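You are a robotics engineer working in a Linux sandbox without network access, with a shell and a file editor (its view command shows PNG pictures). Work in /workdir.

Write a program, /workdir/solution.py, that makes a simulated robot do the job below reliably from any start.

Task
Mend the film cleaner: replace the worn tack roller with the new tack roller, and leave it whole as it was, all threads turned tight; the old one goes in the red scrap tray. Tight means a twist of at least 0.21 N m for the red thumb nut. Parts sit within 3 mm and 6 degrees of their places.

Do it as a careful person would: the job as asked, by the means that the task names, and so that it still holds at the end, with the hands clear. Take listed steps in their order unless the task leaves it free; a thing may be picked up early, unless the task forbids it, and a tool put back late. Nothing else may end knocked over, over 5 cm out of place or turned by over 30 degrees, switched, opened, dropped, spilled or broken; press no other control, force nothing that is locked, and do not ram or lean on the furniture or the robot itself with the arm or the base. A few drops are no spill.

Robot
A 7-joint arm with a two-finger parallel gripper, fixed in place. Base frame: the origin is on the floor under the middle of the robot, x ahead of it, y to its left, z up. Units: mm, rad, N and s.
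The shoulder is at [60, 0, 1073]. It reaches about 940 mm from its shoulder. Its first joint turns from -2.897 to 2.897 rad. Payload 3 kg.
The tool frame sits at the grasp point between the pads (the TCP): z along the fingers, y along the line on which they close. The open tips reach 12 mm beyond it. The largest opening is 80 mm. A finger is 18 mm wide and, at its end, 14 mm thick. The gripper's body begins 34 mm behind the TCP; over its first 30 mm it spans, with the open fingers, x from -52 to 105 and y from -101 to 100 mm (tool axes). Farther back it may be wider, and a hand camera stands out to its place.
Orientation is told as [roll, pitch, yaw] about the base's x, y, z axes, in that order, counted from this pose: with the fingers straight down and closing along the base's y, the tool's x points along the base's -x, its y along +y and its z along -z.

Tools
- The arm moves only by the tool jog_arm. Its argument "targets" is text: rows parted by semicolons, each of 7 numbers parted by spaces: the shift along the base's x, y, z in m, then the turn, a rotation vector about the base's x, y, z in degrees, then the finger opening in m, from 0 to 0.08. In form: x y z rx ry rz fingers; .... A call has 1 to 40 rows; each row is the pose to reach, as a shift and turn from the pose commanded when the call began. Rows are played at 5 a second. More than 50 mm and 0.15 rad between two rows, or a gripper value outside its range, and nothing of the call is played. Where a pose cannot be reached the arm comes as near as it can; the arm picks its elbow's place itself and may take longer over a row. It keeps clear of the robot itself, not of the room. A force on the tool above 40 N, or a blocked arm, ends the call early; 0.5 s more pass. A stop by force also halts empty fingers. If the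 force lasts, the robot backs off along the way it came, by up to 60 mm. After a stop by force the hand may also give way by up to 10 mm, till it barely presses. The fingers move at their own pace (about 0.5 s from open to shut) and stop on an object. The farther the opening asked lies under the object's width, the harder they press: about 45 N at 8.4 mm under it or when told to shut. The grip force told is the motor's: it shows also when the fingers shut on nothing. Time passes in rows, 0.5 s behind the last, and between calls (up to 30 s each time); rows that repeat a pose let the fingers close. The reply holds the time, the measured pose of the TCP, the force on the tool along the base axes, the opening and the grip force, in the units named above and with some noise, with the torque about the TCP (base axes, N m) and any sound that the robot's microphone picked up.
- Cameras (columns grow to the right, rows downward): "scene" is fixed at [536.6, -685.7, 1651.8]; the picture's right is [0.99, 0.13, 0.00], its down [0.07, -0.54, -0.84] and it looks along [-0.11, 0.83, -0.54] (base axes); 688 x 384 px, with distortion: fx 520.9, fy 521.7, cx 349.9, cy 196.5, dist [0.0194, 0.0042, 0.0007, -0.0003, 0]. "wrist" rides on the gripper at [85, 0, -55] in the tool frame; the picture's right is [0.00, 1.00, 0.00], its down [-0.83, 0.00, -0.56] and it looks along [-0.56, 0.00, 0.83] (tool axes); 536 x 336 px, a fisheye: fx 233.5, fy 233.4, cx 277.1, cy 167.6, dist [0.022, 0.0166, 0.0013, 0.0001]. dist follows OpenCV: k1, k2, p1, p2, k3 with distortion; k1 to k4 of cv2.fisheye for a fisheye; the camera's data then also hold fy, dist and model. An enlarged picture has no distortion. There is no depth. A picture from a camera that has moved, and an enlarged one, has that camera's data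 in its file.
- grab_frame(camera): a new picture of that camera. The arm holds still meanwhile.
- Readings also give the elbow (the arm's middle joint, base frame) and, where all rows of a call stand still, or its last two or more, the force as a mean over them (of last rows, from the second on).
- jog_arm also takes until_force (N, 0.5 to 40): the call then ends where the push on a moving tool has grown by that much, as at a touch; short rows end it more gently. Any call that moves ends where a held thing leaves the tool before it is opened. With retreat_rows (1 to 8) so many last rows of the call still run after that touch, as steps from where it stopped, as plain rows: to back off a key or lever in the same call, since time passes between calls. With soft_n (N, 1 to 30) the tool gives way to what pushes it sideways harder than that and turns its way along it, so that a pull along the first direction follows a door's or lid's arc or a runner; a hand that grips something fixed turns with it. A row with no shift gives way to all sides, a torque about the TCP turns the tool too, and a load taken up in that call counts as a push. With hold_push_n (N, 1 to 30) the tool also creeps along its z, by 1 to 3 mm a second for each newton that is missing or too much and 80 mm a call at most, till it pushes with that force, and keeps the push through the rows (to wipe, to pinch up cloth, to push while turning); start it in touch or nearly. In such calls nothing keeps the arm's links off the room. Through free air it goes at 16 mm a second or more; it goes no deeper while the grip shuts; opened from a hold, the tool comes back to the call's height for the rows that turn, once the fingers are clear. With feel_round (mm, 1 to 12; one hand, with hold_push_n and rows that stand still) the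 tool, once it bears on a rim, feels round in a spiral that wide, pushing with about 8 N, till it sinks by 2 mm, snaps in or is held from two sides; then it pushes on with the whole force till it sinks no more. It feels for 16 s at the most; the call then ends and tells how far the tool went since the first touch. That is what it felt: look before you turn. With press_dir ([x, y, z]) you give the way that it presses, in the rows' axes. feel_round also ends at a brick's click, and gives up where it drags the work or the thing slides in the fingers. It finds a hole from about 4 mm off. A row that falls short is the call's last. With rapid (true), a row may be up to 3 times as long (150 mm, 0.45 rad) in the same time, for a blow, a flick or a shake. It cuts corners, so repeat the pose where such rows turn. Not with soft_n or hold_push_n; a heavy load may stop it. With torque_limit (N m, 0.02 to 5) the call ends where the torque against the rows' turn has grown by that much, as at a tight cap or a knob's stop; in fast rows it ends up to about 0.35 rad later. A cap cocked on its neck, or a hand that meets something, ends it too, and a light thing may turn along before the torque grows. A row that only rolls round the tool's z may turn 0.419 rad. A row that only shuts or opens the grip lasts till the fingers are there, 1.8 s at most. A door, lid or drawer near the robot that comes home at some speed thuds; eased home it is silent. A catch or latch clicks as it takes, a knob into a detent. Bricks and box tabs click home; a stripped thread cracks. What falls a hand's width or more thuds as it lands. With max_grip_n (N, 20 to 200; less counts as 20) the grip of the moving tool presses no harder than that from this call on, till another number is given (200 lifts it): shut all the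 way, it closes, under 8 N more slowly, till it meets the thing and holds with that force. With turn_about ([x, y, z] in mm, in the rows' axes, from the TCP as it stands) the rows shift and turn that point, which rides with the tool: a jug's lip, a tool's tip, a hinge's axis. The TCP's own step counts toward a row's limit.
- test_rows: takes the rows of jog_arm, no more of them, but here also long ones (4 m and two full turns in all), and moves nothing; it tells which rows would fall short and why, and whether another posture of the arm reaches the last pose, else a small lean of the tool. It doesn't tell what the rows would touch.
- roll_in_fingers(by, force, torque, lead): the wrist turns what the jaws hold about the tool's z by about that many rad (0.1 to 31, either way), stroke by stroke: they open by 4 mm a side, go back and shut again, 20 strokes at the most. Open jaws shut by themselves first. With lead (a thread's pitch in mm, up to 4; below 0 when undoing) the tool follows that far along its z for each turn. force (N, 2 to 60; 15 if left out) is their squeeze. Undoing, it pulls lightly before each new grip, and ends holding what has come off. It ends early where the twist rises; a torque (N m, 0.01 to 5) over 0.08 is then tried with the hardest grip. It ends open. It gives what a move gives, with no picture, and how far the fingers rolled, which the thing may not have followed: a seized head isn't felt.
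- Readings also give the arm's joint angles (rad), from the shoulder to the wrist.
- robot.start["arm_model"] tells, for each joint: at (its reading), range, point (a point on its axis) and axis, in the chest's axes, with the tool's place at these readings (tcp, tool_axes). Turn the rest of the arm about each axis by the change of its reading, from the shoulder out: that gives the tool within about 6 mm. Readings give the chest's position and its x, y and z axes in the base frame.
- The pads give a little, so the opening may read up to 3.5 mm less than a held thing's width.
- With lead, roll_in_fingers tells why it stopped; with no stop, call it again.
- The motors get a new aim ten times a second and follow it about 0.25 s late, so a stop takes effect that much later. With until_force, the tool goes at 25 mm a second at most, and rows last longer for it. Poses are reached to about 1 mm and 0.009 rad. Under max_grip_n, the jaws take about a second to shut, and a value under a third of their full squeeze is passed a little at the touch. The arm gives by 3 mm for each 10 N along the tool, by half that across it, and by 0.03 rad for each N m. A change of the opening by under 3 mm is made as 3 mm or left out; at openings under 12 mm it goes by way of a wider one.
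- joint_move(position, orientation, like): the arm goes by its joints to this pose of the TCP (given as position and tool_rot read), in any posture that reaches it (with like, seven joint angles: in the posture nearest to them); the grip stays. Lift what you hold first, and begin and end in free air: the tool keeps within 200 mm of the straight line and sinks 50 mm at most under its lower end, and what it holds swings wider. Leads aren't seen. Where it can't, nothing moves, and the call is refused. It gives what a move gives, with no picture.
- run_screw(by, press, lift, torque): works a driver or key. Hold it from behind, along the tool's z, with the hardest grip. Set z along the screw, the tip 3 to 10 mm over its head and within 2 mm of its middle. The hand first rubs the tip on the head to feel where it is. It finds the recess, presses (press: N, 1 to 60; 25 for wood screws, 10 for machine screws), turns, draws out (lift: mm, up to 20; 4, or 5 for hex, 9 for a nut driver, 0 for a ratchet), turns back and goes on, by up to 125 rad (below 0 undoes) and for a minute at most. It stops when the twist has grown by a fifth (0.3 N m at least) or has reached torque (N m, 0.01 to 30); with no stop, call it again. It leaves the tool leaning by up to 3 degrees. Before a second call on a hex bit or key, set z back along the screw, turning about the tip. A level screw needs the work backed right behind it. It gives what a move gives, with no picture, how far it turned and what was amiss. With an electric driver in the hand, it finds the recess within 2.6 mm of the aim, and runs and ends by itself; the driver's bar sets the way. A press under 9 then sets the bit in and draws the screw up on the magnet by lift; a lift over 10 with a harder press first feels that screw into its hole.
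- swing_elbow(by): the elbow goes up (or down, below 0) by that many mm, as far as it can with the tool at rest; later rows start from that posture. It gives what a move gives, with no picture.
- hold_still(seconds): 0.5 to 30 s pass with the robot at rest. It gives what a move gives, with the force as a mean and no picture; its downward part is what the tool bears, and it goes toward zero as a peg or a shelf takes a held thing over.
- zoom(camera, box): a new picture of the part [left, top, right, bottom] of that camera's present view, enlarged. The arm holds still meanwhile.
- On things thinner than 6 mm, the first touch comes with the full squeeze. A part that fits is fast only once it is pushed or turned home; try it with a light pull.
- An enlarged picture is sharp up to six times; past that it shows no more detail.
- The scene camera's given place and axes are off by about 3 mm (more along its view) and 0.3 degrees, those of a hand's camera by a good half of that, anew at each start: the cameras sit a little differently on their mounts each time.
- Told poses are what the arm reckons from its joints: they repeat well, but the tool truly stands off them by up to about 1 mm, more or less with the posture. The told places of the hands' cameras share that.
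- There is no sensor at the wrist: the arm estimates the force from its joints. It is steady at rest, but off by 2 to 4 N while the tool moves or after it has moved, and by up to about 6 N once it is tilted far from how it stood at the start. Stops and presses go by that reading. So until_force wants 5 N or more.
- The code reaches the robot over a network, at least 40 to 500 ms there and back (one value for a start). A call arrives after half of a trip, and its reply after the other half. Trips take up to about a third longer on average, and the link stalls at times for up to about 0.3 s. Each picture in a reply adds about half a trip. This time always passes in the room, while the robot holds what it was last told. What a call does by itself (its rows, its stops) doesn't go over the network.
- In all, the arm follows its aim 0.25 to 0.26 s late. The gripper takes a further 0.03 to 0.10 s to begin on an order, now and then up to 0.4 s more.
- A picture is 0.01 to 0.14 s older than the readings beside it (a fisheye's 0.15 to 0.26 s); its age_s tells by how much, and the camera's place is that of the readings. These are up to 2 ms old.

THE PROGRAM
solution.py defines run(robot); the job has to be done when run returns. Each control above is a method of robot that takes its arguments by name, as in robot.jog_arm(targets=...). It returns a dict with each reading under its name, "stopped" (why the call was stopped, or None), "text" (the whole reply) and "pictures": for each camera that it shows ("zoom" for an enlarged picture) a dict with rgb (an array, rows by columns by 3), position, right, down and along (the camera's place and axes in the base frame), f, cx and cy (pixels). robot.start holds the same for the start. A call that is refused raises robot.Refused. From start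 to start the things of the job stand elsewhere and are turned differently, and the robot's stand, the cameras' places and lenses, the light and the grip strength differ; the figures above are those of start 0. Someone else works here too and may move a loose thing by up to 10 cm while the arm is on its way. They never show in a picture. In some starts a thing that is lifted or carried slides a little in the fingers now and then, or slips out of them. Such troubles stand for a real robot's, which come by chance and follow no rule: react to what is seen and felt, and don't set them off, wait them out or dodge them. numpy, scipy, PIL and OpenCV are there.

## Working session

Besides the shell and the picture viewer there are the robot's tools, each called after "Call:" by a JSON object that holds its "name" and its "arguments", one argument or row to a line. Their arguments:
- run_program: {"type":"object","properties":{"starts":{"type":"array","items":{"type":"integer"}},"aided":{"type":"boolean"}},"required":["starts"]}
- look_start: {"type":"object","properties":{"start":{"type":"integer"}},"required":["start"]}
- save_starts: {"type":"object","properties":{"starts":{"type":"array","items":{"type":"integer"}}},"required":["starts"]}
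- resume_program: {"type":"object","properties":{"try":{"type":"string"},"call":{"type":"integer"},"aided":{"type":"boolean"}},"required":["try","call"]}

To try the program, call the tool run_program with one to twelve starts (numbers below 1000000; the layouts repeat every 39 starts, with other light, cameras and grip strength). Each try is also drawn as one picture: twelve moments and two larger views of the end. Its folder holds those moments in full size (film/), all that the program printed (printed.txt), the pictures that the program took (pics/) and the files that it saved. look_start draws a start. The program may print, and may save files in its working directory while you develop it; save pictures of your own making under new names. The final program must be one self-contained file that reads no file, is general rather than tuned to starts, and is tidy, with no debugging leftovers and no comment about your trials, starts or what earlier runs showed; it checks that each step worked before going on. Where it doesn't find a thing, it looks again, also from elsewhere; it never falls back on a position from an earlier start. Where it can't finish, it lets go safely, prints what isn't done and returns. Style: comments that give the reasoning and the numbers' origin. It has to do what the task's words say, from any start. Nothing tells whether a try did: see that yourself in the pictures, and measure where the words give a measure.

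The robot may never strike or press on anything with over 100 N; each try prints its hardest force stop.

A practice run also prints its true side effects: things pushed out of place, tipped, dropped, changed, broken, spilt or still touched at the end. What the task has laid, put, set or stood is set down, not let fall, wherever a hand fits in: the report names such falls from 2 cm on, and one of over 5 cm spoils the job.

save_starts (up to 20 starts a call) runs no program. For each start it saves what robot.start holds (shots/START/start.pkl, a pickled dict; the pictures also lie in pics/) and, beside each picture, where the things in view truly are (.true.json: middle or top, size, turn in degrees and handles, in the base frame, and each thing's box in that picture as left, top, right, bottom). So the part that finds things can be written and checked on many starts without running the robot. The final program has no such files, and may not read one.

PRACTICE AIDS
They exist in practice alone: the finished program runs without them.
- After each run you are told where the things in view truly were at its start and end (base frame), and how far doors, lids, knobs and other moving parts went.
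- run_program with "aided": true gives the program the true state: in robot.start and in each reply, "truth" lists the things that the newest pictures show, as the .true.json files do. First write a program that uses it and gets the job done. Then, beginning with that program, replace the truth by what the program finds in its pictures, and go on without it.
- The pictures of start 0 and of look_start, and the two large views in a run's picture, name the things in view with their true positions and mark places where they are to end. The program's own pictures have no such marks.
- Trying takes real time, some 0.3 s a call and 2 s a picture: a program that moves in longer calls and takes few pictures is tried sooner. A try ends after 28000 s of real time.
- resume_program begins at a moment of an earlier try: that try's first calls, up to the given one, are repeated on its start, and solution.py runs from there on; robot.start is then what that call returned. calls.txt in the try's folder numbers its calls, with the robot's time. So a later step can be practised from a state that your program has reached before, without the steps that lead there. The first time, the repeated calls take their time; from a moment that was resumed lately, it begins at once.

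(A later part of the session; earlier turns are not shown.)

```bash
cd /workdir; ls; cat build.sh; wc -l src/*.py; cat src/e_plan.py
```

```text
a.py
build.sh
dev.py
e1.py
e10.py
e11.py
e12.py
e2.py
e3.py
e4.py
e5.py
e6.py
e7.py
e8.py
e9.py
e_plan_hook.py.txt
ed.py
fix019.pkl
grid.py
layouts.pkl
lg.py
lg2.py
lg3.py
lib.py
m1.py
m10.py
m11.py
m12.py
m13.py
m14.py
m15.py
m16.py
m17.py
m18.py
m19.py
m2.py
m20.py
m21.py
m22.py
m23.py
m24.py
m25.py
m26.py
m3.py
m4.py
m5.py
m6.py
m7.py
m8.py
m9.py
mk.sh
mont.py
n1.py
n2.py
n3.py
n4.py
n5.py
n6.py
n7.py
o1.py
o2.py
o3.py
o3a.txt
o3b.txt
o3c.txt
o4.pkl
o4.py
o5.py
ortho.py
p1.py
p10.py
p11.py
p12.py
p2.py
p3.py
p4.py
p5.py
p6.py
p7.py
p8.py
p9.py
pics
q1.py
q10.py
q11.py
q2.py
q3.py
q4.py
q5.py
q6.py
q7.py
q8.py
q9.py
res.sh
runs
shots
solution.py
src
src_023
src_028
src_033
src_039
src_047
src_051
start0
t1.py
t2.py
t3.py
t4.py
t5.py
t6.py
t7.py
t_drop.py
t_drop2.py
t_mount.py
t_one.py
tab.py
tv.py
x1.py
x2.py
x3.py
x4.py
x5.py
x6.py
x7.py
xr.py
#!/bin/bash
# build.sh [final | extra files...]
cat src/[a-f]_*.py > solution.py
if [ "$1" != final ]; then cat src/z_dev.py "$@" >> solution.py; fi
python -c "import ast;ast.parse(open('solution.py').read())"
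  106 src/a_geometry.py
  116 src/b_parts.py
  302 src/c_vision.py
  192 src/d_arm.py
  291 src/e_plan.py
  697 src/f_job.py
   79 src/z_dev.py
 1783 total
# ======================================================================================
# Planning: where the hand has room, how to grip, where to lay things and how to get there
# ======================================================================================

OPEN_BY = 22.0  # the jaws come down this much wider than the part
LET_GO_BY = 10.0  # and open this much to leave it
SPECK = 60.0  # an obstacle that is guessed to be lower than this may be only a shadow


def grip(x, z, pitch=0.0, roll=0.0):
    """The tool's pose in a part's frame, its camera toward the part's +x."""
    return turn(x=roll * DEG) @ tool_at((x, 0, z), 0.0, pitch * DEG)


# The grips with which the parts go into the machine; the fingertips stay 2.5 mm over the table.
# Bar: 30 mm off its middle, the camera looks straight down through a hole. Roller: pitched,
# the camera clears post and stud while the roller is in the lower seat, and sees a block.
WORK_GRIPS = {"nut": grip(0, 6), "bar": grip(30, 8.5), "roller": grip(3, 0, 13)}


# Near the table the hand can pitch only so far before its camera or its back touches.
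PITCH_RANGE = -28, 45


def grips(part, rolls=(0, -8, 8, -15, 15, -20, 20)):
    """All grips on a part with their costs, the work grip first. The others are for tight or
    far places; 86 mm from its middle a roller is held by a block, so square to that."""
    if part.kind == "roller":
        others = [(20 + abs(x) / 2 + 4 * max(abs(x) - 50, 0) + abs(pitch - 13) / 2 + abs(roll),
                   grip(x, min(abs(roll) / 2, 7.5), pitch, roll))
                  for x in (3, -25, 25, -50, 50, -63, 63, -86, 86) for pitch in (13, 0, 25, -12, 36, -24, 45)
                  for roll in (rolls if abs(x) < 75 else (0,))]
    elif part.kind == "bar":
        others = [(20 + abs(x) / 2 + abs(pitch), grip(x, 8.5 + abs(pitch) / 10, pitch))
                  for x in (0, -30, 30) for pitch in (0, 15, -15, 30)]
    else:
        others = nut_grips(tilt(part.pose))
    body = surface(hand_boxes(0)[4:7])
    others = [(cost, pose) for cost, pose in others if box_distance(moved(pose, body), -part.half, part.half).min() > 3]
    return [(0.0, WORK_GRIPS[part.kind])] + sorted(others, key=lambda entry: entry[0])


def nut_grips(lean):
    """Grips on the head of a nut that leans so far. Those nearest to its axis cost least: the
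    hand can then pitch the other way and leave the nut some 70 degrees more upright."""
    others = []
    for side, pitch in itertools.product((1, -1), (*PITCH_RANGE, -15, 0, 15, 30)):
        lying = nut_on_table(side * lean)
        x, _, z = moved(lying, NUT_HEAD.middle)
        hold = inverse(lying) @ grip(x, max(z + 5, 16.5), pitch)
        others.append((20 + abs(pitch_of(hold)) / DEG, hold))
    return others


def pitch_of(hold):
    return np.arctan2(hold[0, 2], -hold[2, 2])


def likenesses(part, pose):
    """The poses that look the same as this one."""
    return [pose @ turn(z=yaw * DEG) for yaw in range(0, 360, 30 if part.kind == "nut" else 180)]


class Bench:
    """A map of the table in the machine's frame."""

    def __init__(self, arm, frame, parts):
        self.arm, self.frame, self.parts = arm, frame, parts
        self.grid = cells((0, 0), (660, 420))
        self.points = np.dstack([self.grid, np.zeros(self.grid.shape[:2])])
        self.clutter = np.zeros(self.grid.shape[:2])  # heights of what is neither machine nor part
        self.open_table = np.ones(self.grid.shape[:2], bool)
        self.floor = ~self.open_table

    def machine_screens(self):
        return [(self.frame, low, high) for low, high in MACHINE_BOXES]

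    def loose(self, but=None):
        return [part for part in self.parts
                if part.pose is not None and part.seat is None and part not in (but, self.arm.held)]

    def learn(self, views):
        """Whatever is not bare table, machine or a known part is taken for an obstacle."""
        screens = self.machine_screens() + [(part.pose, -part.half - 3, part.half + 3) for part in self.loose()]
        top = TopView([view.behind(screens) for view in views], self.frame, self.grid, 0.0)
        # Specks and scratches are smaller than 15 x 15 mm.
        spots, _ = ndimage.label(top.bare() <= 0.5)
        bare = ((spots == 0) | (np.bincount(spots.ravel())[spots] < 25)) & top.seen
        stretches, _ = ndimage.label(ndimage.binary_opening(bare, iterations=3))
        table = stretches == 1 + np.argmax(np.bincount(stretches.ravel(), minlength=2)[1:])
        # The machine stands square to the table; before the front edge there is only floor.
        edge = np.median(np.argmax(table[table.any(axis=1)], axis=1))
        self.floor[:, :int(edge)] = True
        self.open_table = table & ~self.floor
        # Fringes narrower than 15 mm are shade. An obstacle's height is not seen: it is taken
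        # to rise as steeply as the instruction card does, up to the card's 270 mm.
        other = ndimage.binary_opening(top.seen & ~bare & ~self.floor, iterations=2)
        self.clutter = other * np.minimum(270, 15 + 2.5 * CELL * ndimage.distance_transform_edt(other))
        self.clutter[(self.terrain(20, doubt=300) > 0) & (self.clutter < SPECK)] = 0
        # A wall looks much like the table. The job needs no more than 600 mm to each side.
        self.clutter[np.abs(self.grid[..., 0]) > 600] = 500
        self.open_table &= np.abs(self.grid[..., 0]) < 520

    def taken(self, part):
        """The cells in which a part is not looked for, because other things there may look like it.

        A red key, a corner of the tray or a drawing on the card may look like a nut.
        """
        taken = self.floor | (self.clutter > 0)
        if part.kind == "nut":
            taken |= ndimage.distance_transform_edt(~self.open_table) * CELL > 40
        for other in self.loose(part):
            if other.kind == part.kind or (part.kind, other.kind) == ("nut", "tray"):
                taken |= self.distance(other, other.pose) < 5
        return taken

    def distance(self, part, pose):
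        """Each cell's distance from what a part covers of the table; below 0 under it."""
        flat = moved(inverse(level(place(pose), heading(pose))) @ self.frame, self.points)[..., :2]
        return box_distance(flat, -part.half[:2], part.half[:2])

    def terrain(self, margin, but=None, doubt=0):
        """Heights over the table of everything on it, widened by a margin. The heights that
        are only guessed are lowered by `doubt`."""
        heights = np.maximum(self.clutter - doubt, 0)
        for low, high in MACHINE_BOXES:
            heights = np.maximum(heights, high[2] * (box_distance(self.grid, low[:2], high[:2]) <= 0))
        for part in self.loose(but):
            distance = self.distance(part, part.pose)
            top = moved(inverse(self.frame) @ part.pose, surface([(-part.half, part.half)], 300))[:, 2].max()
            # The tray's walls take up its outer 4 mm; its floor lies 26 mm under the rim.
            hollow = 26 * (distance < -4) * (part.kind == "tray")
            heights = np.maximum(heights, (top - hollow) * (distance <= 0))
        size = 2 * int(round(margin / CELL)) + 1
        return cv2.dilate(heights, cv2.getStructuringElement(cv2.MORPH_ELLIPSE, (size, size)))

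    def lookup(self, values, points):
        """A map's values at points of the machine's frame."""
        index = np.round((points[..., :2] - self.grid[0, 0]) / CELL).astype(int)
        return values[tuple(np.moveaxis(index.clip(0, np.subtract(values.shape, 1)), -1, 0))]

    def headroom(self, terrain, pose, points):
        """How high the worst of a body's points stays over the terrain, at one pose or at many."""
        points = np.c_[points, np.ones(len(points))] @ np.swapaxes(inverse(self.frame) @ pose, -1, -2)
        return (points[..., 2] - self.lookup(terrain, points)).min(axis=-1)

    def room_test(self, part, opening, margin, doubt=0, least=1.0):
        """A test of tool poses at a part: within reach, and with room for the hand and for the
        wrist, a ball some 100 mm thick that comes low when the hand leans back."""
        arm, hand = self.arm, surface(hand_boxes(opening))
        terrain, wide = self.terrain(margin, part, doubt), self.terrain(30, part, doubt)
        return lambda tool: (arm.reaches(tool) and arm.twist(tool) < 150 * DEG
                             and self.headroom(terrain, tool, hand) > least
                             and self.headroom(wide, shift(*arm.wrist(tool)), [(0, 0, 0)]) > 40)

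    def plan_pick(self, part, wanted):
        """The wanted or else the cheapest way to grip a part where it lies: its pose, the grip
        and the opening; or None.

        If room is short, the jaws open less, and then what may be only a shadow is left out;
        the hand comes down feeling its way anyhow.
        """
        for wider, margin, doubt in ((OPEN_BY, 6, 0), (LET_GO_BY, 3, 0), (LET_GO_BY, 3, SPECK)):
            fits = self.room_test(part, part.width + wider, margin, doubt)
            for _, hold in [(0.0, wanted)] + grips(part):
                poses = [pose for pose in likenesses(part, part.pose) if fits(pose @ hold)]
                if poses:
                    return min(poses, key=lambda pose: self.arm.twist(pose @ hold)), hold, part.width + wider
        return None

    def plan_drag(self, part):
        """How to slide a part to where it can be gripped: the shut fingers' first pose and the way.

        Their tips press on its top, with 10 N for being 3 mm too deep. Upright, the pads hold
        on it better than it does on the table. Short ways toward the robot come first. A bar
        that stands on its edge is tipped flat by this.
        """
        flat = level(place(at_height(part.pose, self.frame[2, 3] + part.half[2])), heading(part.pose))
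        top = at_height(flat, 2 * part.pose[2, 3] - self.frame[2, 3] + 9)
        tools = [top @ tool_at((end * (part.half[0] - 15), 0, 0), yaw * DEG) @ shift(x=aside)
                 for aside in (0, 7, -7) for end in (0, -0.8, 0.8)
                 for yaw in (90, -90, 60, -60, 120, -120, 30, -30, 150, -150, 0, 180)]
        holds = [same @ hold for same in likenesses(part, flat if part.kind == "bar" else part.pose)
                 for _, hold in grips(part)]
        shifts = [shift(*moved(turn(z=aside * DEG), self.arm.inward(top) * far))
                  for far in (25, 45, 70, 100, 140) for aside in (0, -30, 30, -60, 60, -90, 90, -135, 135, 180)]
        for doubt in (0, SPECK, 300):
            blocked = (self.terrain(3, part, doubt) > 0) | self.floor
            fits = self.room_test(part, part.width + LET_GO_BY, 6, min(doubt, SPECK))
            ways = [way for way in shifts if not blocked[self.distance(part, way @ part.pose) < 5].any()
                    and any(fits(way @ hold) for hold in holds)]
            fits = self.room_test(part, 0, 3, doubt)
            for tool, way in itertools.product(filter(fits, tools), ways):
                if fits(way @ tool):
                    return tool, way
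        raise Mishap(f"the hand has no room at the {part.name}")

    def plan_parking(self, part, hold, next_hold):
        """A bare place near the part where it can be laid with one grip and taken with the next."""
        lying = upright = shift(z=part.half[2])
        if part.kind == "nut":
            lying = nut_on_table(pitch_of(hold) - np.clip(pitch_of(hold), *np.multiply(PITCH_RANGE, DEG)))
        edge = ndimage.distance_transform_edt(self.open_table) * CELL
        near = np.full(edge.shape, np.inf)
        for other in self.loose(part):
            near = np.minimum(near, self.distance(other, other.pose))
        # Things lie 30 mm apart at least, for the fingers; more room, also from edges, is better.
        price = np.where((edge < 12) | (near < 30), np.inf, 4 * np.maximum(0, 45 - edge) + 2 * np.maximum(0, 70 - near))
        # Close to the robot the arm is cramped; far out, a part that is moved gets out of reach.
        away = np.linalg.norm(self.grid - moved(inverse(self.frame), self.arm.shoulder)[:2], axis=-1)
        price += 2 * np.maximum(0, 350 - away) + np.maximum(0, away - 700)
        here = moved(inverse(self.frame), place(self.arm.pose))
        spots = self.points[::5, ::5].reshape(-1, 3)
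        spots = spots[np.isfinite(self.lookup(price, spots)) & (spots[:, 1] < 60)]
        footprint = surface([(-part.half * (1, 1, 0), part.half * (1, 1, 0))], 12)
        options, twist_now, turning = [], self.arm.split(self.arm.pose)[2], part.kind == "nut"
        for yaw in (0, 180, 90, -90, 45, -45, 135, -135):
            under = spots[:, None] + moved(turn(z=yaw * DEG), footprint)
            costs = self.lookup(price, under).max(axis=1) + np.linalg.norm((spots - here)[:, :2], axis=1) / 3
            # Turning the wrist is slow, and all that while the part would hang high over the table.
            twist = self.arm.split(self.frame @ turn(z=yaw * DEG) @ lying @ hold)[2]
            costs += 30 * (yaw % 180 != 0) + 60 * max(abs(twist), 1) + 100 * turning * abs(twist - twist_now)
            options += [(cost, yaw, *spot[:2]) for cost, spot in zip(costs, spots) if cost < np.inf]
        fits = self.room_test(part, part.width + OPEN_BY, 12, least=-3)
        for _, yaw, x, y in sorted(options):
            spot = self.frame @ level((x, y, 0), yaw * DEG)
            if fits(spot @ lying @ hold) and any(fits(same @ next_hold) for same in likenesses(part, spot @ upright)):
                return spot @ lying
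        raise Mishap(f"there is no free place for the {part.name}")

    def plan_scrapping(self, part, tray, holds):
        """The cheapest pose for a roller in the tray, and the grip that brings it there.

        Inside, the tray is 220 x 100 mm, with its floor 11 mm under its middle. A roller that
        is rolled a little lands on its blocks' edges and settles when it is let go. Where the
        hand does not fit all the way down, up to 12 mm may be missing, at a high cost.
        """
        prices, poses, corners = [], [], surface([(-part.half, part.half)], 300)
        for x, y, skew, roll, yaw in itertools.product((0, -8, 8, -14, 14), (0, -9, 9, -18, 18), (0, -7, 7, -14, 14),
                                                       range(-30, 31, 6), (0, 180)):
            pose = level((x, y, 0), (yaw + skew) * DEG) @ turn(x=roll * DEG)
            if np.all(np.abs(moved(pose, corners)[:, :2]) < (106, 45)):
                prices.append(abs(x) + abs(y) / 3 + abs(skew) + 2 * abs(roll))
                poses.append(tray.pose @ raised(pose, -11 - moved(pose, corners)[:, 2].min()))
        arm, hand, options = self.arm, surface(hand_boxes(part.width + LET_GO_BY), 12), []
        for doubt, risk in ((0, 0), (SPECK, 200), (300, 300)):
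            terrain = self.terrain(3, part, doubt)
            for price, hold in holds:
                if options and price + risk > min(options)[0]:
                    break
                missing = np.maximum(-2 - self.headroom(terrain, np.array(poses) @ hold, hand), 0)
                costs = risk + price + np.array(prices) + 15 * missing
                for k in np.argsort(costs):
                    pose = raised(poses[k], missing[k])
                    if missing[k] < 12 and arm.reaches(pose @ hold) and arm.twist(pose @ hold) < 155 * DEG:
                        options.append((costs[k], len(options), pose, hold))
                        break
        if not options:
            raise Mishap("the hand has no room at the tray")
        return min(options)[2:]

    def route(self, target):
        """Poses that lead to a target in free air: up, across and down.

        It goes across as low as leaves 20 mm of room, so that a part that slips does not fall
        far. Where that is high or out of reach, it goes round by a way nearer to the robot,
        unless that would carry a part out over the floor.
        """
        arm, start = self.arm, self.arm.pose
        body = surface(hand_boxes(max(arm.gap, arm.opening)), 12)
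        if arm.held:
            body = np.vstack([body, moved(arm.grasp, surface([(-arm.held.half, arm.held.half)], 12))])
        terrain, brink, best = self.terrain(18), ndimage.binary_dilation(self.floor, iterations=6), None

        def rows(corners):
            return corners[:1] + [row for a, b in zip(corners, corners[1:]) for row in arm.line(a, b, 20)]

        for pull in (0, 100, 200):
            inward = [shift(*(pull * arm.inward(pose))) @ pose for pose in (start, target)]
            corners = [start, *inward, target] if pull else [start, target]
            height = 20 - min(self.headroom(terrain, row, body) for row in rows([at_height(c, 0) for c in corners]))
            corners = [at_height(corner, max(min(height, self.frame[2, 3] + 400), corner[2, 3])) for corner in corners]
            cost = height + pull / 4 + 1000 * np.mean([not arm.reaches(row) for row in rows(corners)])
            if arm.held:
                track = np.array([place(inverse(self.frame) @ row @ arm.grasp) for row in rows(corners)])
                cost += 300 * self.lookup(brink, track).any()
            if best is None or cost < best[0]:
                best = cost, corners + [target]
        return best[1]
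```

```bash
cd /workdir; cat src/f_job.py
```

```text
# ======================================================================================
# The job
# ======================================================================================

# The shares of an outline that have to show for a part to count as seen, and as plainly seen.
FOUND, PLAIN = 0.55, 0.8
# The arm's estimate of a torque carries its joints' friction, up to about 0.2 N m. So a nut is
# run down to half as much again as the 0.21 N m asked for, and then eased on to nearly thrice.
SNUG, TIGHT = 0.33, 0.6
# Where a part does not go in, it is tried a little to each side (machine's x and y).
ASIDE = ((0, 0), (1, 0), (-1, 0), (0, 1), (0, -1), (2, 0), (-2, 0), (1, 1), (-1, -1), (1, -1), (-1, 1))


class Job:
    def __init__(self, robot):
        self.arm = Arm(robot)
        self.nuts = [thumb_nut("left thumb nut"), thumb_nut("right thumb nut")]
        self.bar = bridge_bar()
        self.white = roller("white adhesive roll", "white", "any")
        self.worn = roller("worn tack roller", "mottled", "any")
        self.new = roller("new tack roller", "blue", "blue")
        self.tray = scrap_tray()
        self.parts = [*self.nuts, self.bar, self.white, self.worn, self.new, self.tray]
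        self.frame = self.bench = None
        self.seats = {}

    # ---- Finding things ---------------------------------------------------------------

    def sight_machine(self):
        """Roughly finds the machine. Where the arm hides it, the arm turns aside."""
        arm, start = self.arm, self.arm.pose
        for swing in (0, -25, 20, -50, -75, -100):
            about = shift(*arm.shoulder) @ turn(z=swing * DEG) @ shift(*-arm.shoulder)
            arm.go(about @ start)
            views = [arm.look_from_afar(), arm.look()]
            for view in views:
                pose = find_machine(view, arm.shoulder)
                if pose is not None:
                    # Two cameras far apart tell the distance much better than one.
                    both = fit(views, MACHINE_TOP, pose, (40, 40, 40, 0, 0, 0.05), (30, 15, 8, 4))
                    return both.pose if both.share > FOUND else pose
        raise Mishap("the machine is not in sight")

    def within_reach(self, pose):
        """The pose, drawn toward the robot or pushed away from it as far as reach and room need."""
        arm, bench = self.arm, self.bench
        terrain, hand = bench and bench.terrain(12), surface(hand_boxes(80), 12)
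        for pull in sorted(range(-200, 400, 20), key=abs):
            near = shift(*(pull * arm.inward(pose))) @ pose
            if arm.reaches(near) and (bench is None or bench.headroom(terrain, near, hand) > 5):
                return near
        raise Mishap("a place to look from is out of reach")

    def hover(self, part, tool):
        """Goes to where the camera has a lying part in the middle of its picture, turned as `tool`.

        A held roller fills the picture's middle, so then the hand keeps 150 mm to the side.
        """
        arm = self.arm
        pose = tool_at(place(at_height(part.pose, self.frame[2, 3] + 175)), arm.split(tool)[1] - np.pi, 20 * DEG)
        if arm.held:
            outward = place(pose) - moved(self.frame, (0, 300, 0))  # from the card, which stands tall
            pose = pose @ shift(y=np.copysign(150, pose[:3, 1] @ outward))
        self.travel(self.within_reach(pose))

    def overview(self, x, y=-40):
        """From here the camera takes in the table's depth, and the card is well behind the hand."""
        return self.within_reach(self.frame @ tool_at((x, y, 330), -90 * DEG, 15 * DEG))

    def measure_machine(self):
        """Finds the machine to a few tenths of a mm, and the camera's true seat with it.

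        Each nut is seen with the hand turned three ways: an error of the seat turns with the
        hand, the nut does not. Two leaning views tell the seat's height.
        """
        arm, views = self.arm, []
        self.frame = self.sight_machine()
        for x in (0, -260, 260):
            arm.go(self.overview(x))
            views.append(arm.look())
            near = find_machine(views[-1], arm.shoulder) if x == 0 else None
            self.frame, share, _, _ = fit(views, MACHINE_TOP, self.frame if near is None else near,
                                          (20, 20, 20, 0, 0, 0.05), (20, 10, 5, 3), (0, 0, 0, 0.005, 0.005, 0.005))
        if share < FOUND:
            raise Mishap("the machine is not where it seemed to be")
        close = []
        for x, yaw, pitch in ((STUD, 180, -20), (STUD, 120, 0), (STUD, -135, 0), (STUD, -30, 0),
                              (-STUD, -10, 25), (-STUD, -30, 0), (-STUD, -135, 0), (-STUD, 120, 0)):
            point = moved(self.frame, (x, 0, 190 if pitch else 180))
            arm.go(self.within_reach(tool_at(point, arm.bearing(point) + yaw * DEG, pitch * DEG)))
            close.append(arm.look())
        self.frame, share, _, fix = fit(close, MACHINE_TOP, self.frame, (8, 8, 8, 0, 0, 0.03), (8, 6, 4, 2, 1.2, 1.2),
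                                        mount_spread=(3, 3, 4, 0.006, 0.006, 0.006))
        if share < FOUND:
            raise Mishap("the machine's top does not look as it should")
        arm.mount = arm.mount @ fix
        for view in views:
            view.pose = view.pose @ fix
        return views

    def prepare(self):
        views = self.measure_machine()
        places = {self.nuts[0]: (-STUD, 0, NUT_SEAT), self.nuts[1]: (STUD, 0, NUT_SEAT), self.bar: (0, 0, BAR_SEAT),
                  self.white: (0, 0, ROLL_SEAT), self.worn: (0, 0, TACK_SEAT)}
        for part, point in places.items():
            part.pose = part.seat = self.seats[part] = self.frame @ shift(*point)
        self.seats[self.new] = self.seats[self.worn]
        self.bench = Bench(self.arm, self.frame, self.parts)
        # Nothing is taken apart before the new roller and the tray have been found.
        for part in (self.tray, self.new):
            if not self.spot(part, views):
                views += self.search(part)
        self.bench.learn(views)

    def fit_lying(self, part, views, guess):
        """Fits a part that lies on the table. Only the tray may tilt: it can lean on the machine's
        foot. Wide reaches can catch the table's edge or a shadow, so narrow ones come first."""
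        spread = [(10, 10, 3), (0.05, 0.05, 0.1)] if part is self.tray else [(10, 10, 1), (0, 0, 0.1)]
        spread = np.ravel(spread @ np.abs(guess[:3, :3]).round(2))
        views = [view.behind(self.bench.machine_screens()) for view in views]
        matches = (fit(views, part.looks(guess), guess, spread, reaches)
                   for reaches in ((4, 3, 2, 1.2), (9, 6, 4, 2, 1.2)))
        # Both shares count: a block in deep shade must not rule a roller out, and a bar that is
        # off along its length fits its long sides, but not its holes.
        return best_match((match._replace(share=(match.share + match.overall) / 2) for match in matches), PLAIN)

    def ways_to_lie(self, part, guess):
        """Poses to try around a guess. From above, a nut's outline is the same upside down as
        upright, so that is ruled out first, by the boss."""
        if part.kind != "nut":
            flat = at_height(level(place(guess), heading(guess)), self.frame[2, 3] + part.half[2])
            ways = [flat @ level((0, y, 0), yaw * DEG) for y, yaw in ((0, 0), (0, 3), (0, -3), (6, 0), (-6, 0))]
            # A bar that has fallen may stand on its edge.
            return ways + [flat @ shift(0, y, 14) @ turn(x=90 * DEG) for y in (0, 12, -12) if part is self.bar]
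        # A flat nut's yaw does not show. Square to the machine, it can be gripped close beside it.
        foot = at_height(level(place(guess), heading(self.frame)), self.frame[2, 3])
        # It can also rest on its rim, or at 42 degrees on its rim and its boss.
        ways = [(0, 180), (0, 0)] + [(yaw, lean) for lean in (90, 42) for yaw in range(0, 360, 30)]
        return [foot @ turn(z=yaw * DEG) @ nut_on_table(lean * DEG) for yaw, lean in ways]

    def spot(self, part, views, around=None):
        """Looks for a part on the table, within 160 mm of a pose or anywhere. Tells if it is found."""
        bench = self.bench
        grid, allowed = bench.grid, True
        if around is not None:
            middle = place(inverse(self.frame) @ around)[:2]
            grid = cells(middle, [190 + part.half[0]] * 2)
            allowed = np.linalg.norm(grid - middle, axis=-1) < 160
        allowed = allowed & ~bench.lookup(bench.taken(part), grid)
        if part.kind == "nut":  # seen at a flat angle, a drawing on the card seems to lie on the table
            allowed &= np.linalg.norm(grid - place(inverse(self.frame) @ views[-1].pose)[:2], axis=-1) < 400
        top = TopView([view.behind(bench.machine_screens()) for view in views], self.frame, grid, part.half[2])
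        guesses = itertools.chain(top.candidates(part, allowed), [] if around is None else [around])
        poses = (pose for guess in guesses for pose in self.ways_to_lie(part, guess))
        if part is self.tray and around is not None and tilt(around) > 2 * DEG:
            poses = itertools.chain([around], poses)  # one picture hardly tells a tilt: keep it while it fits
        matches = (self.fit_lying(part, views, pose) for pose in poses)
        # A fit may slide onto a neighbour of the same shape.
        twins = [place(other.pose) for other in bench.loose(part) if other.kind == part.kind]
        match = best_match((match for match in matches if match.share > 0
                            and all(np.linalg.norm(place(match.pose) - twin) > 20 for twin in twins)), PLAIN)
        if match.share < (PLAIN if part.kind == "nut" else FOUND):  # any red corner is half a nut
            return False
        # Of the poses that look alike, the nearest keeps the part the way round it was.
        was = match.pose if part.pose is None or part.kind == "nut" else part.pose
        part.pose = max(likenesses(part, match.pose), key=lambda same: same[:3, 0] @ was[:3, 0])
        if part is not self.tray:  # the table's height is known better than one picture tells it
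            part.pose = raised(part.pose, self.frame[2, 3] - part.bottom(part.pose))
        return True

    def look_past(self):
        """A picture in which what the held part hides does not count."""
        arm = self.arm
        view = arm.look()
        return view.behind([(arm.pose @ arm.grasp, -arm.held.half - 2, arm.held.half + 2)]) if arm.held else view

    def search(self, part):
        """Looks the table over from one place after another. Gives the pictures."""
        views = []
        for x, y in ((0, -40), (-260, -40), (260, -40), (130, -160), (-130, -160), (-380, 60), (380, 0)):
            self.travel(self.overview(x, y))
            views.append(self.look_past())
            found = self.spot(part, views[-1:])
            if found and part.kind == "nut":  # from up here it is a dozen pixels wide, so make sure
                self.hover(part, self.arm.pose)
                found = self.spot(part, [self.look_past()], part.pose)
            if found:
                return views
        raise Mishap(f"the {part.name} is nowhere to be seen")

    def find(self, part):
        """Looks for a part that should lie under the hand. Tells if it still lay there."""
        was = part.pose
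        if not self.spot(part, [self.look_past()], was):
            self.search(part)
        end = part.half * (part.kind != "nut")
        return np.linalg.norm(moved(was, end) - moved(part.pose, end)) < 12

    def look_aslant(self, seat, y, z):
        """A picture of a seat with the fingers at y and z. Heights show best aslant from the front."""
        x = place(inverse(self.frame) @ seat)[0]
        self.travel(self.within_reach(self.frame @ tool_at((x, y, z), -90 * DEG)))
        return self.arm.look()

    def seated(self, part):
        """Whether the part is level and down in its seat. A roller's blocks are lost in the slots'
        shade, and its drum tells the height only to about 1.5 mm."""
        seat, nut = self.seats[part], part.kind == "nut"
        spread = (0.3, 0.3, 5, 0, 0, 0) if nut else (1, 0.3, 5, 0, 0.05, 0.003)
        match = fit([self.look_aslant(seat, -25, 180 if nut else 166)], part.solids[:1], seat, spread, (5, 3, 1.5))
        off = inverse(seat) @ match.pose
        return match.share > FOUND and abs(off[2, 3]) < (1.5 if nut else 2.5) and tilt(off) < 1 * DEG

    def inspect(self, spread=(2, 0.5, 1.5, 0.02, 0.08, 0.005), sunk=False):
        """Measures how the held part sits now. Between flat pads it can only slide in their
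        plane and turn about the line on which they close; a roller can also spin.

        A guess far from the known grasp has to fit clearly better to be believed. Of a part
        that is `sunk` into the machine, blocks and holes are hidden or in shade.
        """
        arm, part = self.arm, self.arm.held
        view = arm.look()
        slides = [shift(x, 0, z) for x, z in ((0, 0), (-5, 0), (5, 0), (0, 5), (0, -5), (-11, 0), (11, 0))]
        if part.kind == "nut":
            spread = (spread[0], 0.5, spread[2], 0, 0, 0)
        else:
            slides += [turn(y=angle * DEG) for angle in (6, -6, 14, -14, 24, -24)]
        spins = part.kind == "roller" and not sunk
        spread = np.add(spread, (0, 0, 0, 0.08 * spins, 0, 0))
        best, to_beat = None, 0.4
        for slide in slides:
            guess = arm.pose @ slide @ arm.grasp
            match = fit([view], part.solids[:1] if sunk else part.looks(guess), guess, spread, (4, 2, 1.2))
            if match.overall > to_beat:
                best, to_beat = match.pose, match.overall + 0.1
            if to_beat > 0.9:
                break
        if best is not None:
            seen = inverse(arm.pose) @ best
            arm.grasp = turn(y=rotvec(seen @ inverse(arm.grasp))[1]) @ arm.grasp
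            arm.grasp[:3, 3] = place(seen) * (1, 0, 1)
            # Square blocks jam in the slots from about 3 degrees on; the fit is good to 1.
            spin = rotvec(inverse(arm.grasp) @ seen)[0]
            if spins and abs(spin) > 1.5 * DEG:
                arm.grasp = arm.grasp @ turn(x=spin)

    # ---- Taking and leaving -----------------------------------------------------------

    def travel(self, target):
        self.arm.raise_elbow()
        self.arm.go(*self.bench.route(target))
        self.arm.raise_elbow()

    def close_on(self, part, pose):
        """Shuts the jaws, which draw the part into their middle and line it up with the pads."""
        arm = self.arm
        arm.fingers(0)
        if abs(arm.gap - part.width) > 4:
            arm.fingers(part.width + OPEN_BY)
            raise Mishap(f"the jaws did not close on the {part.name}")
        grasp = inverse(arm.pose) @ pose
        grasp[:3, :3] = (turn(*np.cross((0, 1, 0), grasp[:3, 0]) * grasp[1, 0]) @ grasp)[:3, :3]
        grasp[1, 3] = 0
        arm.held, arm.grasp, part.seat = part, grasp, None
< truncated lines 265-385 >
        arm, seat = self.arm, self.over_stud(nut.seat)
        tool = seat @ WORK_GRIPS["nut"]
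        arm.opening = nut.width + OPEN_BY
        self.travel(raised(tool, 40))
        arm.settle(raised(tool, 40), within=0.4)
        if arm.creep(UP * (tool[2, 3] - arm.pose[2, 3]), 2, 10) and arm.pose[2, 3] > tool[2, 3] + 3:
            raise Mishap(f"the fingers met something at the {nut.name}")
        # It takes six turns, and one call makes two or three. A nut that does not follow is
        # gripped harder.
        for force in (20, 20, 20, 20, 50, 50, 20, 20):
            arm.roll(by=-31, force=force, lead=-THREAD_PITCH)
            if arm.gap < nut.width + 3:
                break
        else:
            raise Mishap(f"the {nut.name} does not come off")
        self.close_on(nut, arm.pose @ inverse(WORK_GRIPS["nut"]))
        if arm.creep(UP * 15, 1, 15):
            nut.seat = self.seats[nut]
            self.let_go()
            raise Mishap(f"the {nut.name} still hangs on its thread")
        self.inspect((0.5, 0.5, 3, 0, 0, 0))

    def screw_on(self, nut):
        arm, seat = self.arm, self.over_stud(self.seats[nut])
        self.regrip(nut, WORK_GRIPS["nut"])
        # On the thread's start it sits 4 mm lower than on top of the stud, and a touch is felt
        # about 1 mm early: a stop within 3.2 mm of the start means that it is on.
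        start = raised(seat, THREAD_LENGTH)
        start = max(likenesses(nut, start), key=lambda pose: (pose @ inverse(arm.grasp))[:3, 0] @ seat[:3, 0])
        self.travel(raised(start, 12) @ inverse(arm.grasp))
        self.inspect((1, 0.5, 0.7, 0, 0, 0))
        for aside in ASIDE:
            tool = start @ shift(*np.multiply(aside, 1.4), 0) @ inverse(arm.grasp)
            arm.go(raised(tool, 9))
            arm.settle(raised(tool, 9))
            arm.creep(UP * -13, 0.5, 7)
            if arm.pose[2, 3] < tool[2, 3] + 3.2:
                break
            arm.creep(UP * 5, 1, 20)
        else:
            raise Mishap(f"the {nut.name} does not go onto its stud")
        arm.held, nut.pose, nut.seat = None, seat, self.seats[nut]
        self.tighten(nut)

    def tighten(self, nut):
        """Turns until the twist has risen in two calls running, and sees that the nut is down."""
        arm, stops = self.arm, 0
        for call in range(9):
            # Two calls run the nut nearly down. From then on the pads need the hardest grip,
            # or they slide on it before it is tight.
            reply = arm.roll(by=6 if stops else 31, force=60 if stops or call > 1 else 20,
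                             lead=THREAD_PITCH, torque=SNUG)
            stops = stops + 1 if "twist" in (reply["stopped"] or "") else 0
            if stops == 2:
                self.ease_home(nut)
                break
            # The fingers follow the nut down, but their tips stay 5 mm over the bar.
            arm.go(shift(*(place(nut.seat) + UP * 9 - place(arm.pose))) @ arm.pose, step=2)
        arm.creep(UP * 30, 5, 20)
        if stops < 2 or not self.seated(nut):
            nut.seat, nut.lost_at = None, nut.pose
            raise Mishap(f"the {nut.name} is not down and tight")

    def ease_home(self, nut):
        """The last twist is slow, so that it ends at once. The pads hold best against a lobe's
        flank, and 46 degrees bring them to one: the lobes are 30 degrees apart."""
        arm = self.arm
        tool = raised(self.over_stud(nut.seat) @ WORK_GRIPS["nut"], 1)
        arm.go(tool, step=2)
        arm.settle(tool, within=0.5)
        arm.fingers(0)
        arm.play([arm.pose @ turn(z=angle * DEG) for angle in range(2, 48, 2)], torque_limit=TIGHT)
        arm.fingers(nut.width + 16)

    # ---- Rollers and bar --------------------------------------------------------------

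    def scrap(self, part):
        """Lays the worn roller in the tray. Someone may move that, so it is looked at from
        beside it, where all of it shows, and again from just over it."""
        arm, tray = self.arm, self.tray
        for tries in range(8):
            self.hover(tray, tray.pose @ min(likenesses(tray, WORK_GRIPS["roller"]),
                                             key=lambda hold: arm.twist(tray.pose @ hold)))
            self.inspect()
            if not self.find(tray):
                continue
            # Another grip means a way over the table, so it costs more.
            holds = [(0, inverse(arm.grasp))] + [(50 + cost, hold) for cost, hold in grips(part, rolls=(0,))]
            pose, hold = self.bench.plan_scrapping(part, tray, holds)
            if hold is not holds[0][1]:
                self.regrip(part, hold)
                continue
            self.travel(raised(pose @ hold, 42))
            if not self.over_tray() and tries < 4:  # by then the looks from beside it outweigh this one
                continue
            self.set_down(pose)
            if not self.in_tray(part):
                part.lost_at = pose
                raise Mishap(f"the {part.name} does not lie in the tray")
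            return
        raise Mishap("the tray does not stay in one place")

    def over_tray(self):
        """Whether the tray is still under the hand. From so close the held roller hides most of
        its outline, so this goes by its colour: red within its rim, and none around it."""
        half = self.tray.half
        grid = cells((0, 0), half[:2] + 30)
        rim = moved(self.tray.pose, np.dstack([grid, np.full(grid.shape[:2], half[2])]))
        colour, seen = self.look_past().sample(rim)
        outside = box_distance(grid, -half[:2], half[:2])
        wrong = (colour_maps(colour)["red"] > 0.5) != (outside < 0)
        return wrong[seen & (np.abs(outside) > 6)].mean() < 0.04

    def in_tray(self, part):
        """Whether a roller lies flat on the tray's floor, where its edges show against the red."""
        tray, solids = self.tray, roller("", "", "not red", "not red").solids
        self.hover(tray, self.arm.pose)
        view = self.arm.look()
        self.spot(tray, [view], tray.pose)
        was = inverse(tray.pose) @ part.pose
        ways = [(*place(was)[:2], heading(was))] + [(x, y, yaw) for x in (0, -14, 14) for y, yaw in (
            (0, 0), (-14, 0), (14, 0), (-28, 0), (28, 0), (0, 0.2), (0, -0.2))]
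        guesses = (tray.pose @ level((x, y, 7), yaw) for x, y, yaw in ways)
        matches = (fit([view], solids, guess, (10, 10, 2, 0, 0, 0.1), (12, 8, 4, 2)) for guess in guesses)
        match = best_match(matches, FOUND)
        if match.share < FOUND:
            return False
        part.pose = match.pose
        ends_at = moved(inverse(tray.pose) @ match.pose, [(-89, 0, 0), (89, 0, 0)])
        return np.all(np.abs(ends_at - (0, 0, 7)) < (112, 42, 6))

    def line_up(self, part, pose):
        """Brings the held part to a pose over the machine, by how it sits in the fingers now."""
        arm = self.arm
        self.regrip(part, WORK_GRIPS[part.kind])
        pose = max(likenesses(part, pose), key=lambda same: (same @ inverse(arm.grasp))[:3, 0] @ self.frame[:3, 0])
        for _ in range(3):
            self.travel(raised(pose, 16) @ inverse(arm.grasp))
            self.inspect()
            before = arm.grasp
            self.regrip(part, WORK_GRIPS[part.kind])
            if arm.grasp is before:
                break
        arm.go(pose @ inverse(arm.grasp), step=8)
        arm.settle(pose @ inverse(arm.grasp), ends(part, arm.grasp))

    def height_over(self, seat):
        return (self.arm.pose @ self.arm.grasp)[2, 3] - seat[2, 3]

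    def is_down(self, seat):
        """Whether the held part is home. Arm and camera together tell its height to about 2 mm."""
        return self.height_over(seat) < 3 and tilt(self.arm.pose @ self.arm.grasp) < 2 * DEG

    def slide_in(self, part, seat):
        """Lowers a roller down the slots, which leave its blocks about 0.4 mm of play.

        A push of 3 N on one end turns it in the pads, too little for the arm to feel, so the
        slots' chamfers cannot guide it: it sways through their mouths, and a picture tells
        whether an end has been left hanging.
        """
        arm = self.arm
        for _ in range(3):
            stopped = arm.creep(UP * -10, 0.35, 18, (0.7, 0.7), self.frame)
            self.inspect(sunk=True)
            if stopped or tilt(arm.pose @ arm.grasp) > 7 * DEG:
                return False
        for _ in range(3):
            if self.height_over(seat) > 10:
                arm.creep(UP * (7 - self.height_over(seat)), 1.5, 15, (0.4, 0.4), self.frame)
            arm.creep(UP * (-4 - self.height_over(seat)), 0.5, 15, (0.4, 0.4), self.frame)
            self.inspect(sunk=True)
            if self.is_down(seat):
                return True
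            arm.creep(UP * 2, 1, 20)
        return False

    def slip_over(self, part, seat):
        """Lowers the bar over the studs; its holes leave 0.7 mm of play."""
        arm = self.arm
        if not arm.creep(UP * -10, 0.5, 10, (0.5, 0.5), self.frame):
            arm.creep(UP * (-4 - self.height_over(seat)), 0.8, 10)
        self.inspect(sunk=True)
        return self.is_down(seat)

    def put_in(self, part):
        """Sets a roller or the bar into its seat, and lets go only when it is down."""
        arm, seat = self.arm, self.seats[part]
        top, lower = (STUD_TOP, self.slip_over) if part is self.bar else (POST_TOP, self.slide_in)
        mouth = self.frame @ shift(z=top + part.half[2] + 3)
        for tries, aside in enumerate(ASIDE, 1):
            self.line_up(part, mouth @ shift(*np.multiply(aside, 0.7), 0))
            if lower(part, seat):
                part.pose = part.seat = seat
                self.let_go()
                if not self.seated(part):
                    raise Mishap(f"the {part.name} is not down in its seat")
                return
            arm.creep(UP * (16 - self.height_over(mouth)), 2, 30)
            if tries % 3 == 0:  # the table squares up a part that sits askew in the fingers
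                self.park(part)
                self.pick(part, WORK_GRIPS[part.kind])
        raise Mishap(f"the {part.name} does not go in")

    # ---- The whole --------------------------------------------------------------------

    def take(self, part):
        if part.seat is None:
            self.pick(part, WORK_GRIPS[part.kind])
        elif part.kind == "nut":
            self.unscrew(part)
        else:
            self.lift_out(part)

    def on_machine(self, part):
        """The pose of a part that has dropped back into its seat or got caught over it, or None.

        Either end may hang as high as the posts or studs, and the bar may lie beside the studs.
        """
        seat = self.seats[part]
        # From one place alone, the posts' edges can pass for a drum's.
        views = [self.look_aslant(seat, y, 190) for y in (-35, 30)]
        top = POST_TOP if part.kind == "roller" else STUD_TOP
        rise = moved(self.frame, (0, 0, top + part.half[2]))[2] - seat[2, 3]
        heights = np.linspace(0, rise, 2 + int(rise / 20))
        # A roller's blocks are 166 mm apart.
        guesses = [raised(seat, (left + right) / 2) @ turn(y=(left - right) / 166 * (part.kind != "nut"))
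                   for left, right in itertools.product(heights, repeat=2)]
        if part is self.bar:
            guesses += [seat @ shift(x, y, 0) for x in (0, -15, 15) for y in (-27, 27)]
        spread = {"nut": (0.3, 0.3, 5, 0, 0, 0), "roller": (8, 5, 8, 0, 0.1, 0.05), "bar": (8, 8, 8, 0, 0.1, 0.1)}
        match = best_match((fit(views, part.solids[:1], guess, spread[part.kind], (9, 6, 4, 2, 1.2))
                            for guess in guesses), PLAIN)
        return match.pose if match.share > PLAIN and match.pose[2, 3] > seat[2, 3] - 3 else None

    def recover(self, part):
        """Finds a part that has slipped. Tells whether it is the worn roller, lying in the tray.

        A loss is felt up to a second late, so the hand may be well past the place by then.
        """
        lost, part.lost_at = part.lost_at, None
        part.pose = level(place(at_height(lost, self.frame[2, 3] + part.half[2])), heading(lost))
        if np.linalg.norm(place(lost)[:2] - place(self.seats[part])[:2]) < 250:
            part.seat = self.on_machine(part)
        if part.seat is not None:
            part.pose = part.seat
        elif part is self.worn and np.linalg.norm(place(lost) - place(self.tray.pose)) < 250 and self.in_tray(part):
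            return True
        else:
            self.hover(part, self.arm.pose)
            self.find(part)
        return False

    def get_clear(self):
        """Straight up, until nothing is near the hand."""
        arm = self.arm
        rise = self.frame[2, 3] + 200 - arm.pose[2, 3]
        if rise > 0:
            arm.creep(UP * rise, 5, 30)

    def bring(self, part, put):
        """One step of the job. After a mishap it starts over from how things are then."""
        for _ in range(8):
            try:
                if part.lost_at is not None and self.recover(part):
                    return None
                if self.arm.held is not part:
                    self.take(part)
                return put(part)
            except (Mishap, self.arm.robot.Refused) as mishap:
                print(f"Trying again: {mishap}.")
                with contextlib.suppress(Mishap):
                    self.get_clear()
        raise Mishap(f"the {part.name} could not be brought to its place")

    def steps(self):
        off = [(f"take off the {part.name}", part, self.park) for part in (*self.nuts, self.bar, self.white)]
        back = [(f"put in the {part.name}", part, self.put_in) for part in (self.new, self.white, self.bar)]
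        return (off + [("lay the worn tack roller in the tray", self.worn, self.scrap)] + back
                + [(f"tighten the {nut.name}", nut, self.screw_on) for nut in self.nuts])

    def finish(self):
        """Leaves nothing in the hand, and the hand clear."""
        for _ in range(3 if self.bench else 0):
            with contextlib.suppress(Mishap, self.arm.robot.Refused):
                self.get_clear()
                if self.arm.held:
                    self.park(self.arm.held)
                self.travel(self.overview(0, -120))
                return


def way_off(tool):
    """The way in which open fingers leave a part: as steeply up as their plane allows."""
    return unit(UP - tool[:3, 1] * tool[2, 1])


def ends(part, grasp):
    """The part's two ends in the tool frame."""
    return moved(grasp, np.outer((-0.9, 0.9), part.half * (1, 0, 0)))


def run(robot):
    job = Job(robot)
    steps = job.steps()
    try:
        job.prepare()
        while steps:
            job.bring(*steps[0][1:])
            print(f"Done: {steps.pop(0)[0]}.")
    except (Mishap, robot.Refused) as trouble:
        print(f"Stopped: {trouble}. Not done: {'; '.join(step[0] for step in steps)}.")
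    job.finish()
```

```bash
cd /workdir; sed -n 262,390p src/f_job.py
```

```text
        grasp[:3, :3] = (turn(*np.cross((0, 1, 0), grasp[:3, 0]) * grasp[1, 0]) @ grasp)[:3, :3]
        grasp[1, 3] = 0
        arm.held, arm.grasp, part.seat = part, grasp, None

    def let_go(self):
        """Opens the jaws and draws them off the part."""
        arm, part = self.arm, self.arm.held
        arm.held = None
        arm.fingers(part.width + LET_GO_BY)
        arm.creep(way_off(arm.pose) * 45, 5, 20)

    def drag(self, part):
        """Slides a part away from what leaves the hand no room to grip it."""
        arm = self.arm
        tool, way = self.bench.plan_drag(part)
        arm.opening = 0.0
        self.travel(raised(tool, 20))
        arm.creep(place(tool) - place(arm.pose), 1, 15)
        arm.creep(place(way), 2, 25)
        arm.creep(UP * 40, 5, 20)
        arm.fingers(80)
        part.pose = way @ part.pose

    def pick(self, part, wanted):
        """Takes a part from the table. Someone may move it at any time, so it is looked at
        from above and again just before the fingers go down, until both looks agree."""
        arm = self.arm
        for _ in range(8):
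            plan = self.bench.plan_pick(part, wanted)
            self.hover(part, plan[0] @ plan[1] if plan else arm.pose)
            if not self.find(part):
                continue
            plan = self.bench.plan_pick(part, wanted)
            if plan is None:
                self.drag(part)
                continue
            pose, hold, arm.opening = plan
            off = way_off(pose @ hold)
            self.travel(shift(*(off * 45)) @ pose @ hold)
            seen, share, _, _ = self.fit_lying(part, [arm.look()], pose)
            if share < FOUND or np.linalg.norm(place(seen) - place(pose)) > 5:
                continue
            arm.go(shift(*(off * 30)) @ seen @ hold)
            arm.settle(shift(*(off * 30)) @ seen @ hold, within=0.6)
            arm.creep(place(seen @ hold) - place(arm.pose), 2, 10)
            if np.linalg.norm(place(arm.pose) - place(seen @ hold)) > 3.5:
                raise Mishap(f"the fingers met something at the {part.name}")
            part.pose = seen
            self.close_on(part, seen)
            arm.creep(UP * 15, 2.5, 25)
            return
        raise Mishap(f"the {part.name} does not stay in one place")

    def lift_out(self, part):
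        """Takes the bar or a roller straight up out of the machine."""
        arm, seat = self.arm, part.seat
        tool = seat @ WORK_GRIPS[part.kind]
        clear = moved(self.frame, (0, 0, STUD_TOP + part.half[2] + 10))[2] - seat[2, 3]
        arm.opening = part.width + 14
        self.travel(raised(tool, clear + 10))
        arm.go(raised(tool, 32))
        arm.settle(raised(tool, 32), ends(part, inverse(WORK_GRIPS[part.kind])), 0.5)
        arm.creep(UP * (tool[2, 3] - arm.pose[2, 3]), 2, 10)
        if arm.pose[2, 3] > tool[2, 3] + 3:
            raise Mishap(f"the fingers met something at the {part.name}")
        self.close_on(part, seat)
        for force in (15, 30):
            if not arm.creep(UP * (tool[2, 3] + clear - arm.pose[2, 3]), 2, force):
                self.inspect()
                return
        part.seat = seat
        self.let_go()
        raise Mishap(f"the {part.name} sticks")

    def set_down(self, pose):
        """Lowers the held part from just over a pose until it bears on something, and lets go."""
        arm, part = self.arm, self.arm.held
        tool = pose @ inverse(arm.grasp)
        arm.go(raised(tool, 10), step=12)
        # A second, firmer push tells a touch from the jump in the force estimate at a move's start.
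        for force in (7, 13):
            arm.creep(UP * (tool[2, 3] - 8 - arm.pose[2, 3]), 1, force)
            if arm.pose[2, 3] < tool[2, 3] + 2.5:
                break
        if arm.pose[2, 3] > tool[2, 3] + 7:
            raise Mishap(f"something lies where the {part.name} was to go")
        part.pose = pose
        self.let_go()

    def park(self, part, next_hold=None):
        """Lays the held part on a free place and sees that it lies there."""
        arm = self.arm
        next_hold = WORK_GRIPS[part.kind] if next_hold is None else next_hold
        pose = self.bench.plan_parking(part, inverse(arm.grasp), next_hold)
        try:
            self.travel(raised(pose, 25) @ inverse(arm.grasp))
            self.inspect()
            self.set_down(pose)
        except Mishap:
            if arm.held:  # something is in the way there, so the next try takes another place
                self.bench.open_table &= self.bench.distance(part, pose) > 10
            raise
        self.hover(part, arm.pose)
        self.find(part)

    def regrip(self, part, hold):
        """Changes the grip by way of the table, unless it is near the one wanted."""
        for _ in range(5):
            off = min((inverse(hold) @ inverse(same) for same in likenesses(part, self.arm.grasp)),
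                      key=lambda pose: np.linalg.norm(rotvec(pose)))
            lean = np.abs(rotvec(off))
            if np.abs(place(off)).max() < 5 and lean[1] < 6 * DEG and lean[0] < 3 * DEG:
                return
            self.park(part, hold)
            self.pick(part, hold)
        raise Mishap(f"the {part.name} cannot be gripped as it has to be")

    # ---- The nuts ---------------------------------------------------------------------

    def over_stud(self, seat):
        """A nut's pose on a stud for which the wrist is in the middle of its range."""
        return level(place(seat), self.arm.bearing(place(seat)) - 135 * DEG)

    def unscrew(self, nut):
        arm, seat = self.arm, self.over_stud(nut.seat)
        tool = seat @ WORK_GRIPS["nut"]
        arm.opening = nut.width + OPEN_BY
        self.travel(raised(tool, 40))
        arm.settle(raised(tool, 40), within=0.4)
```

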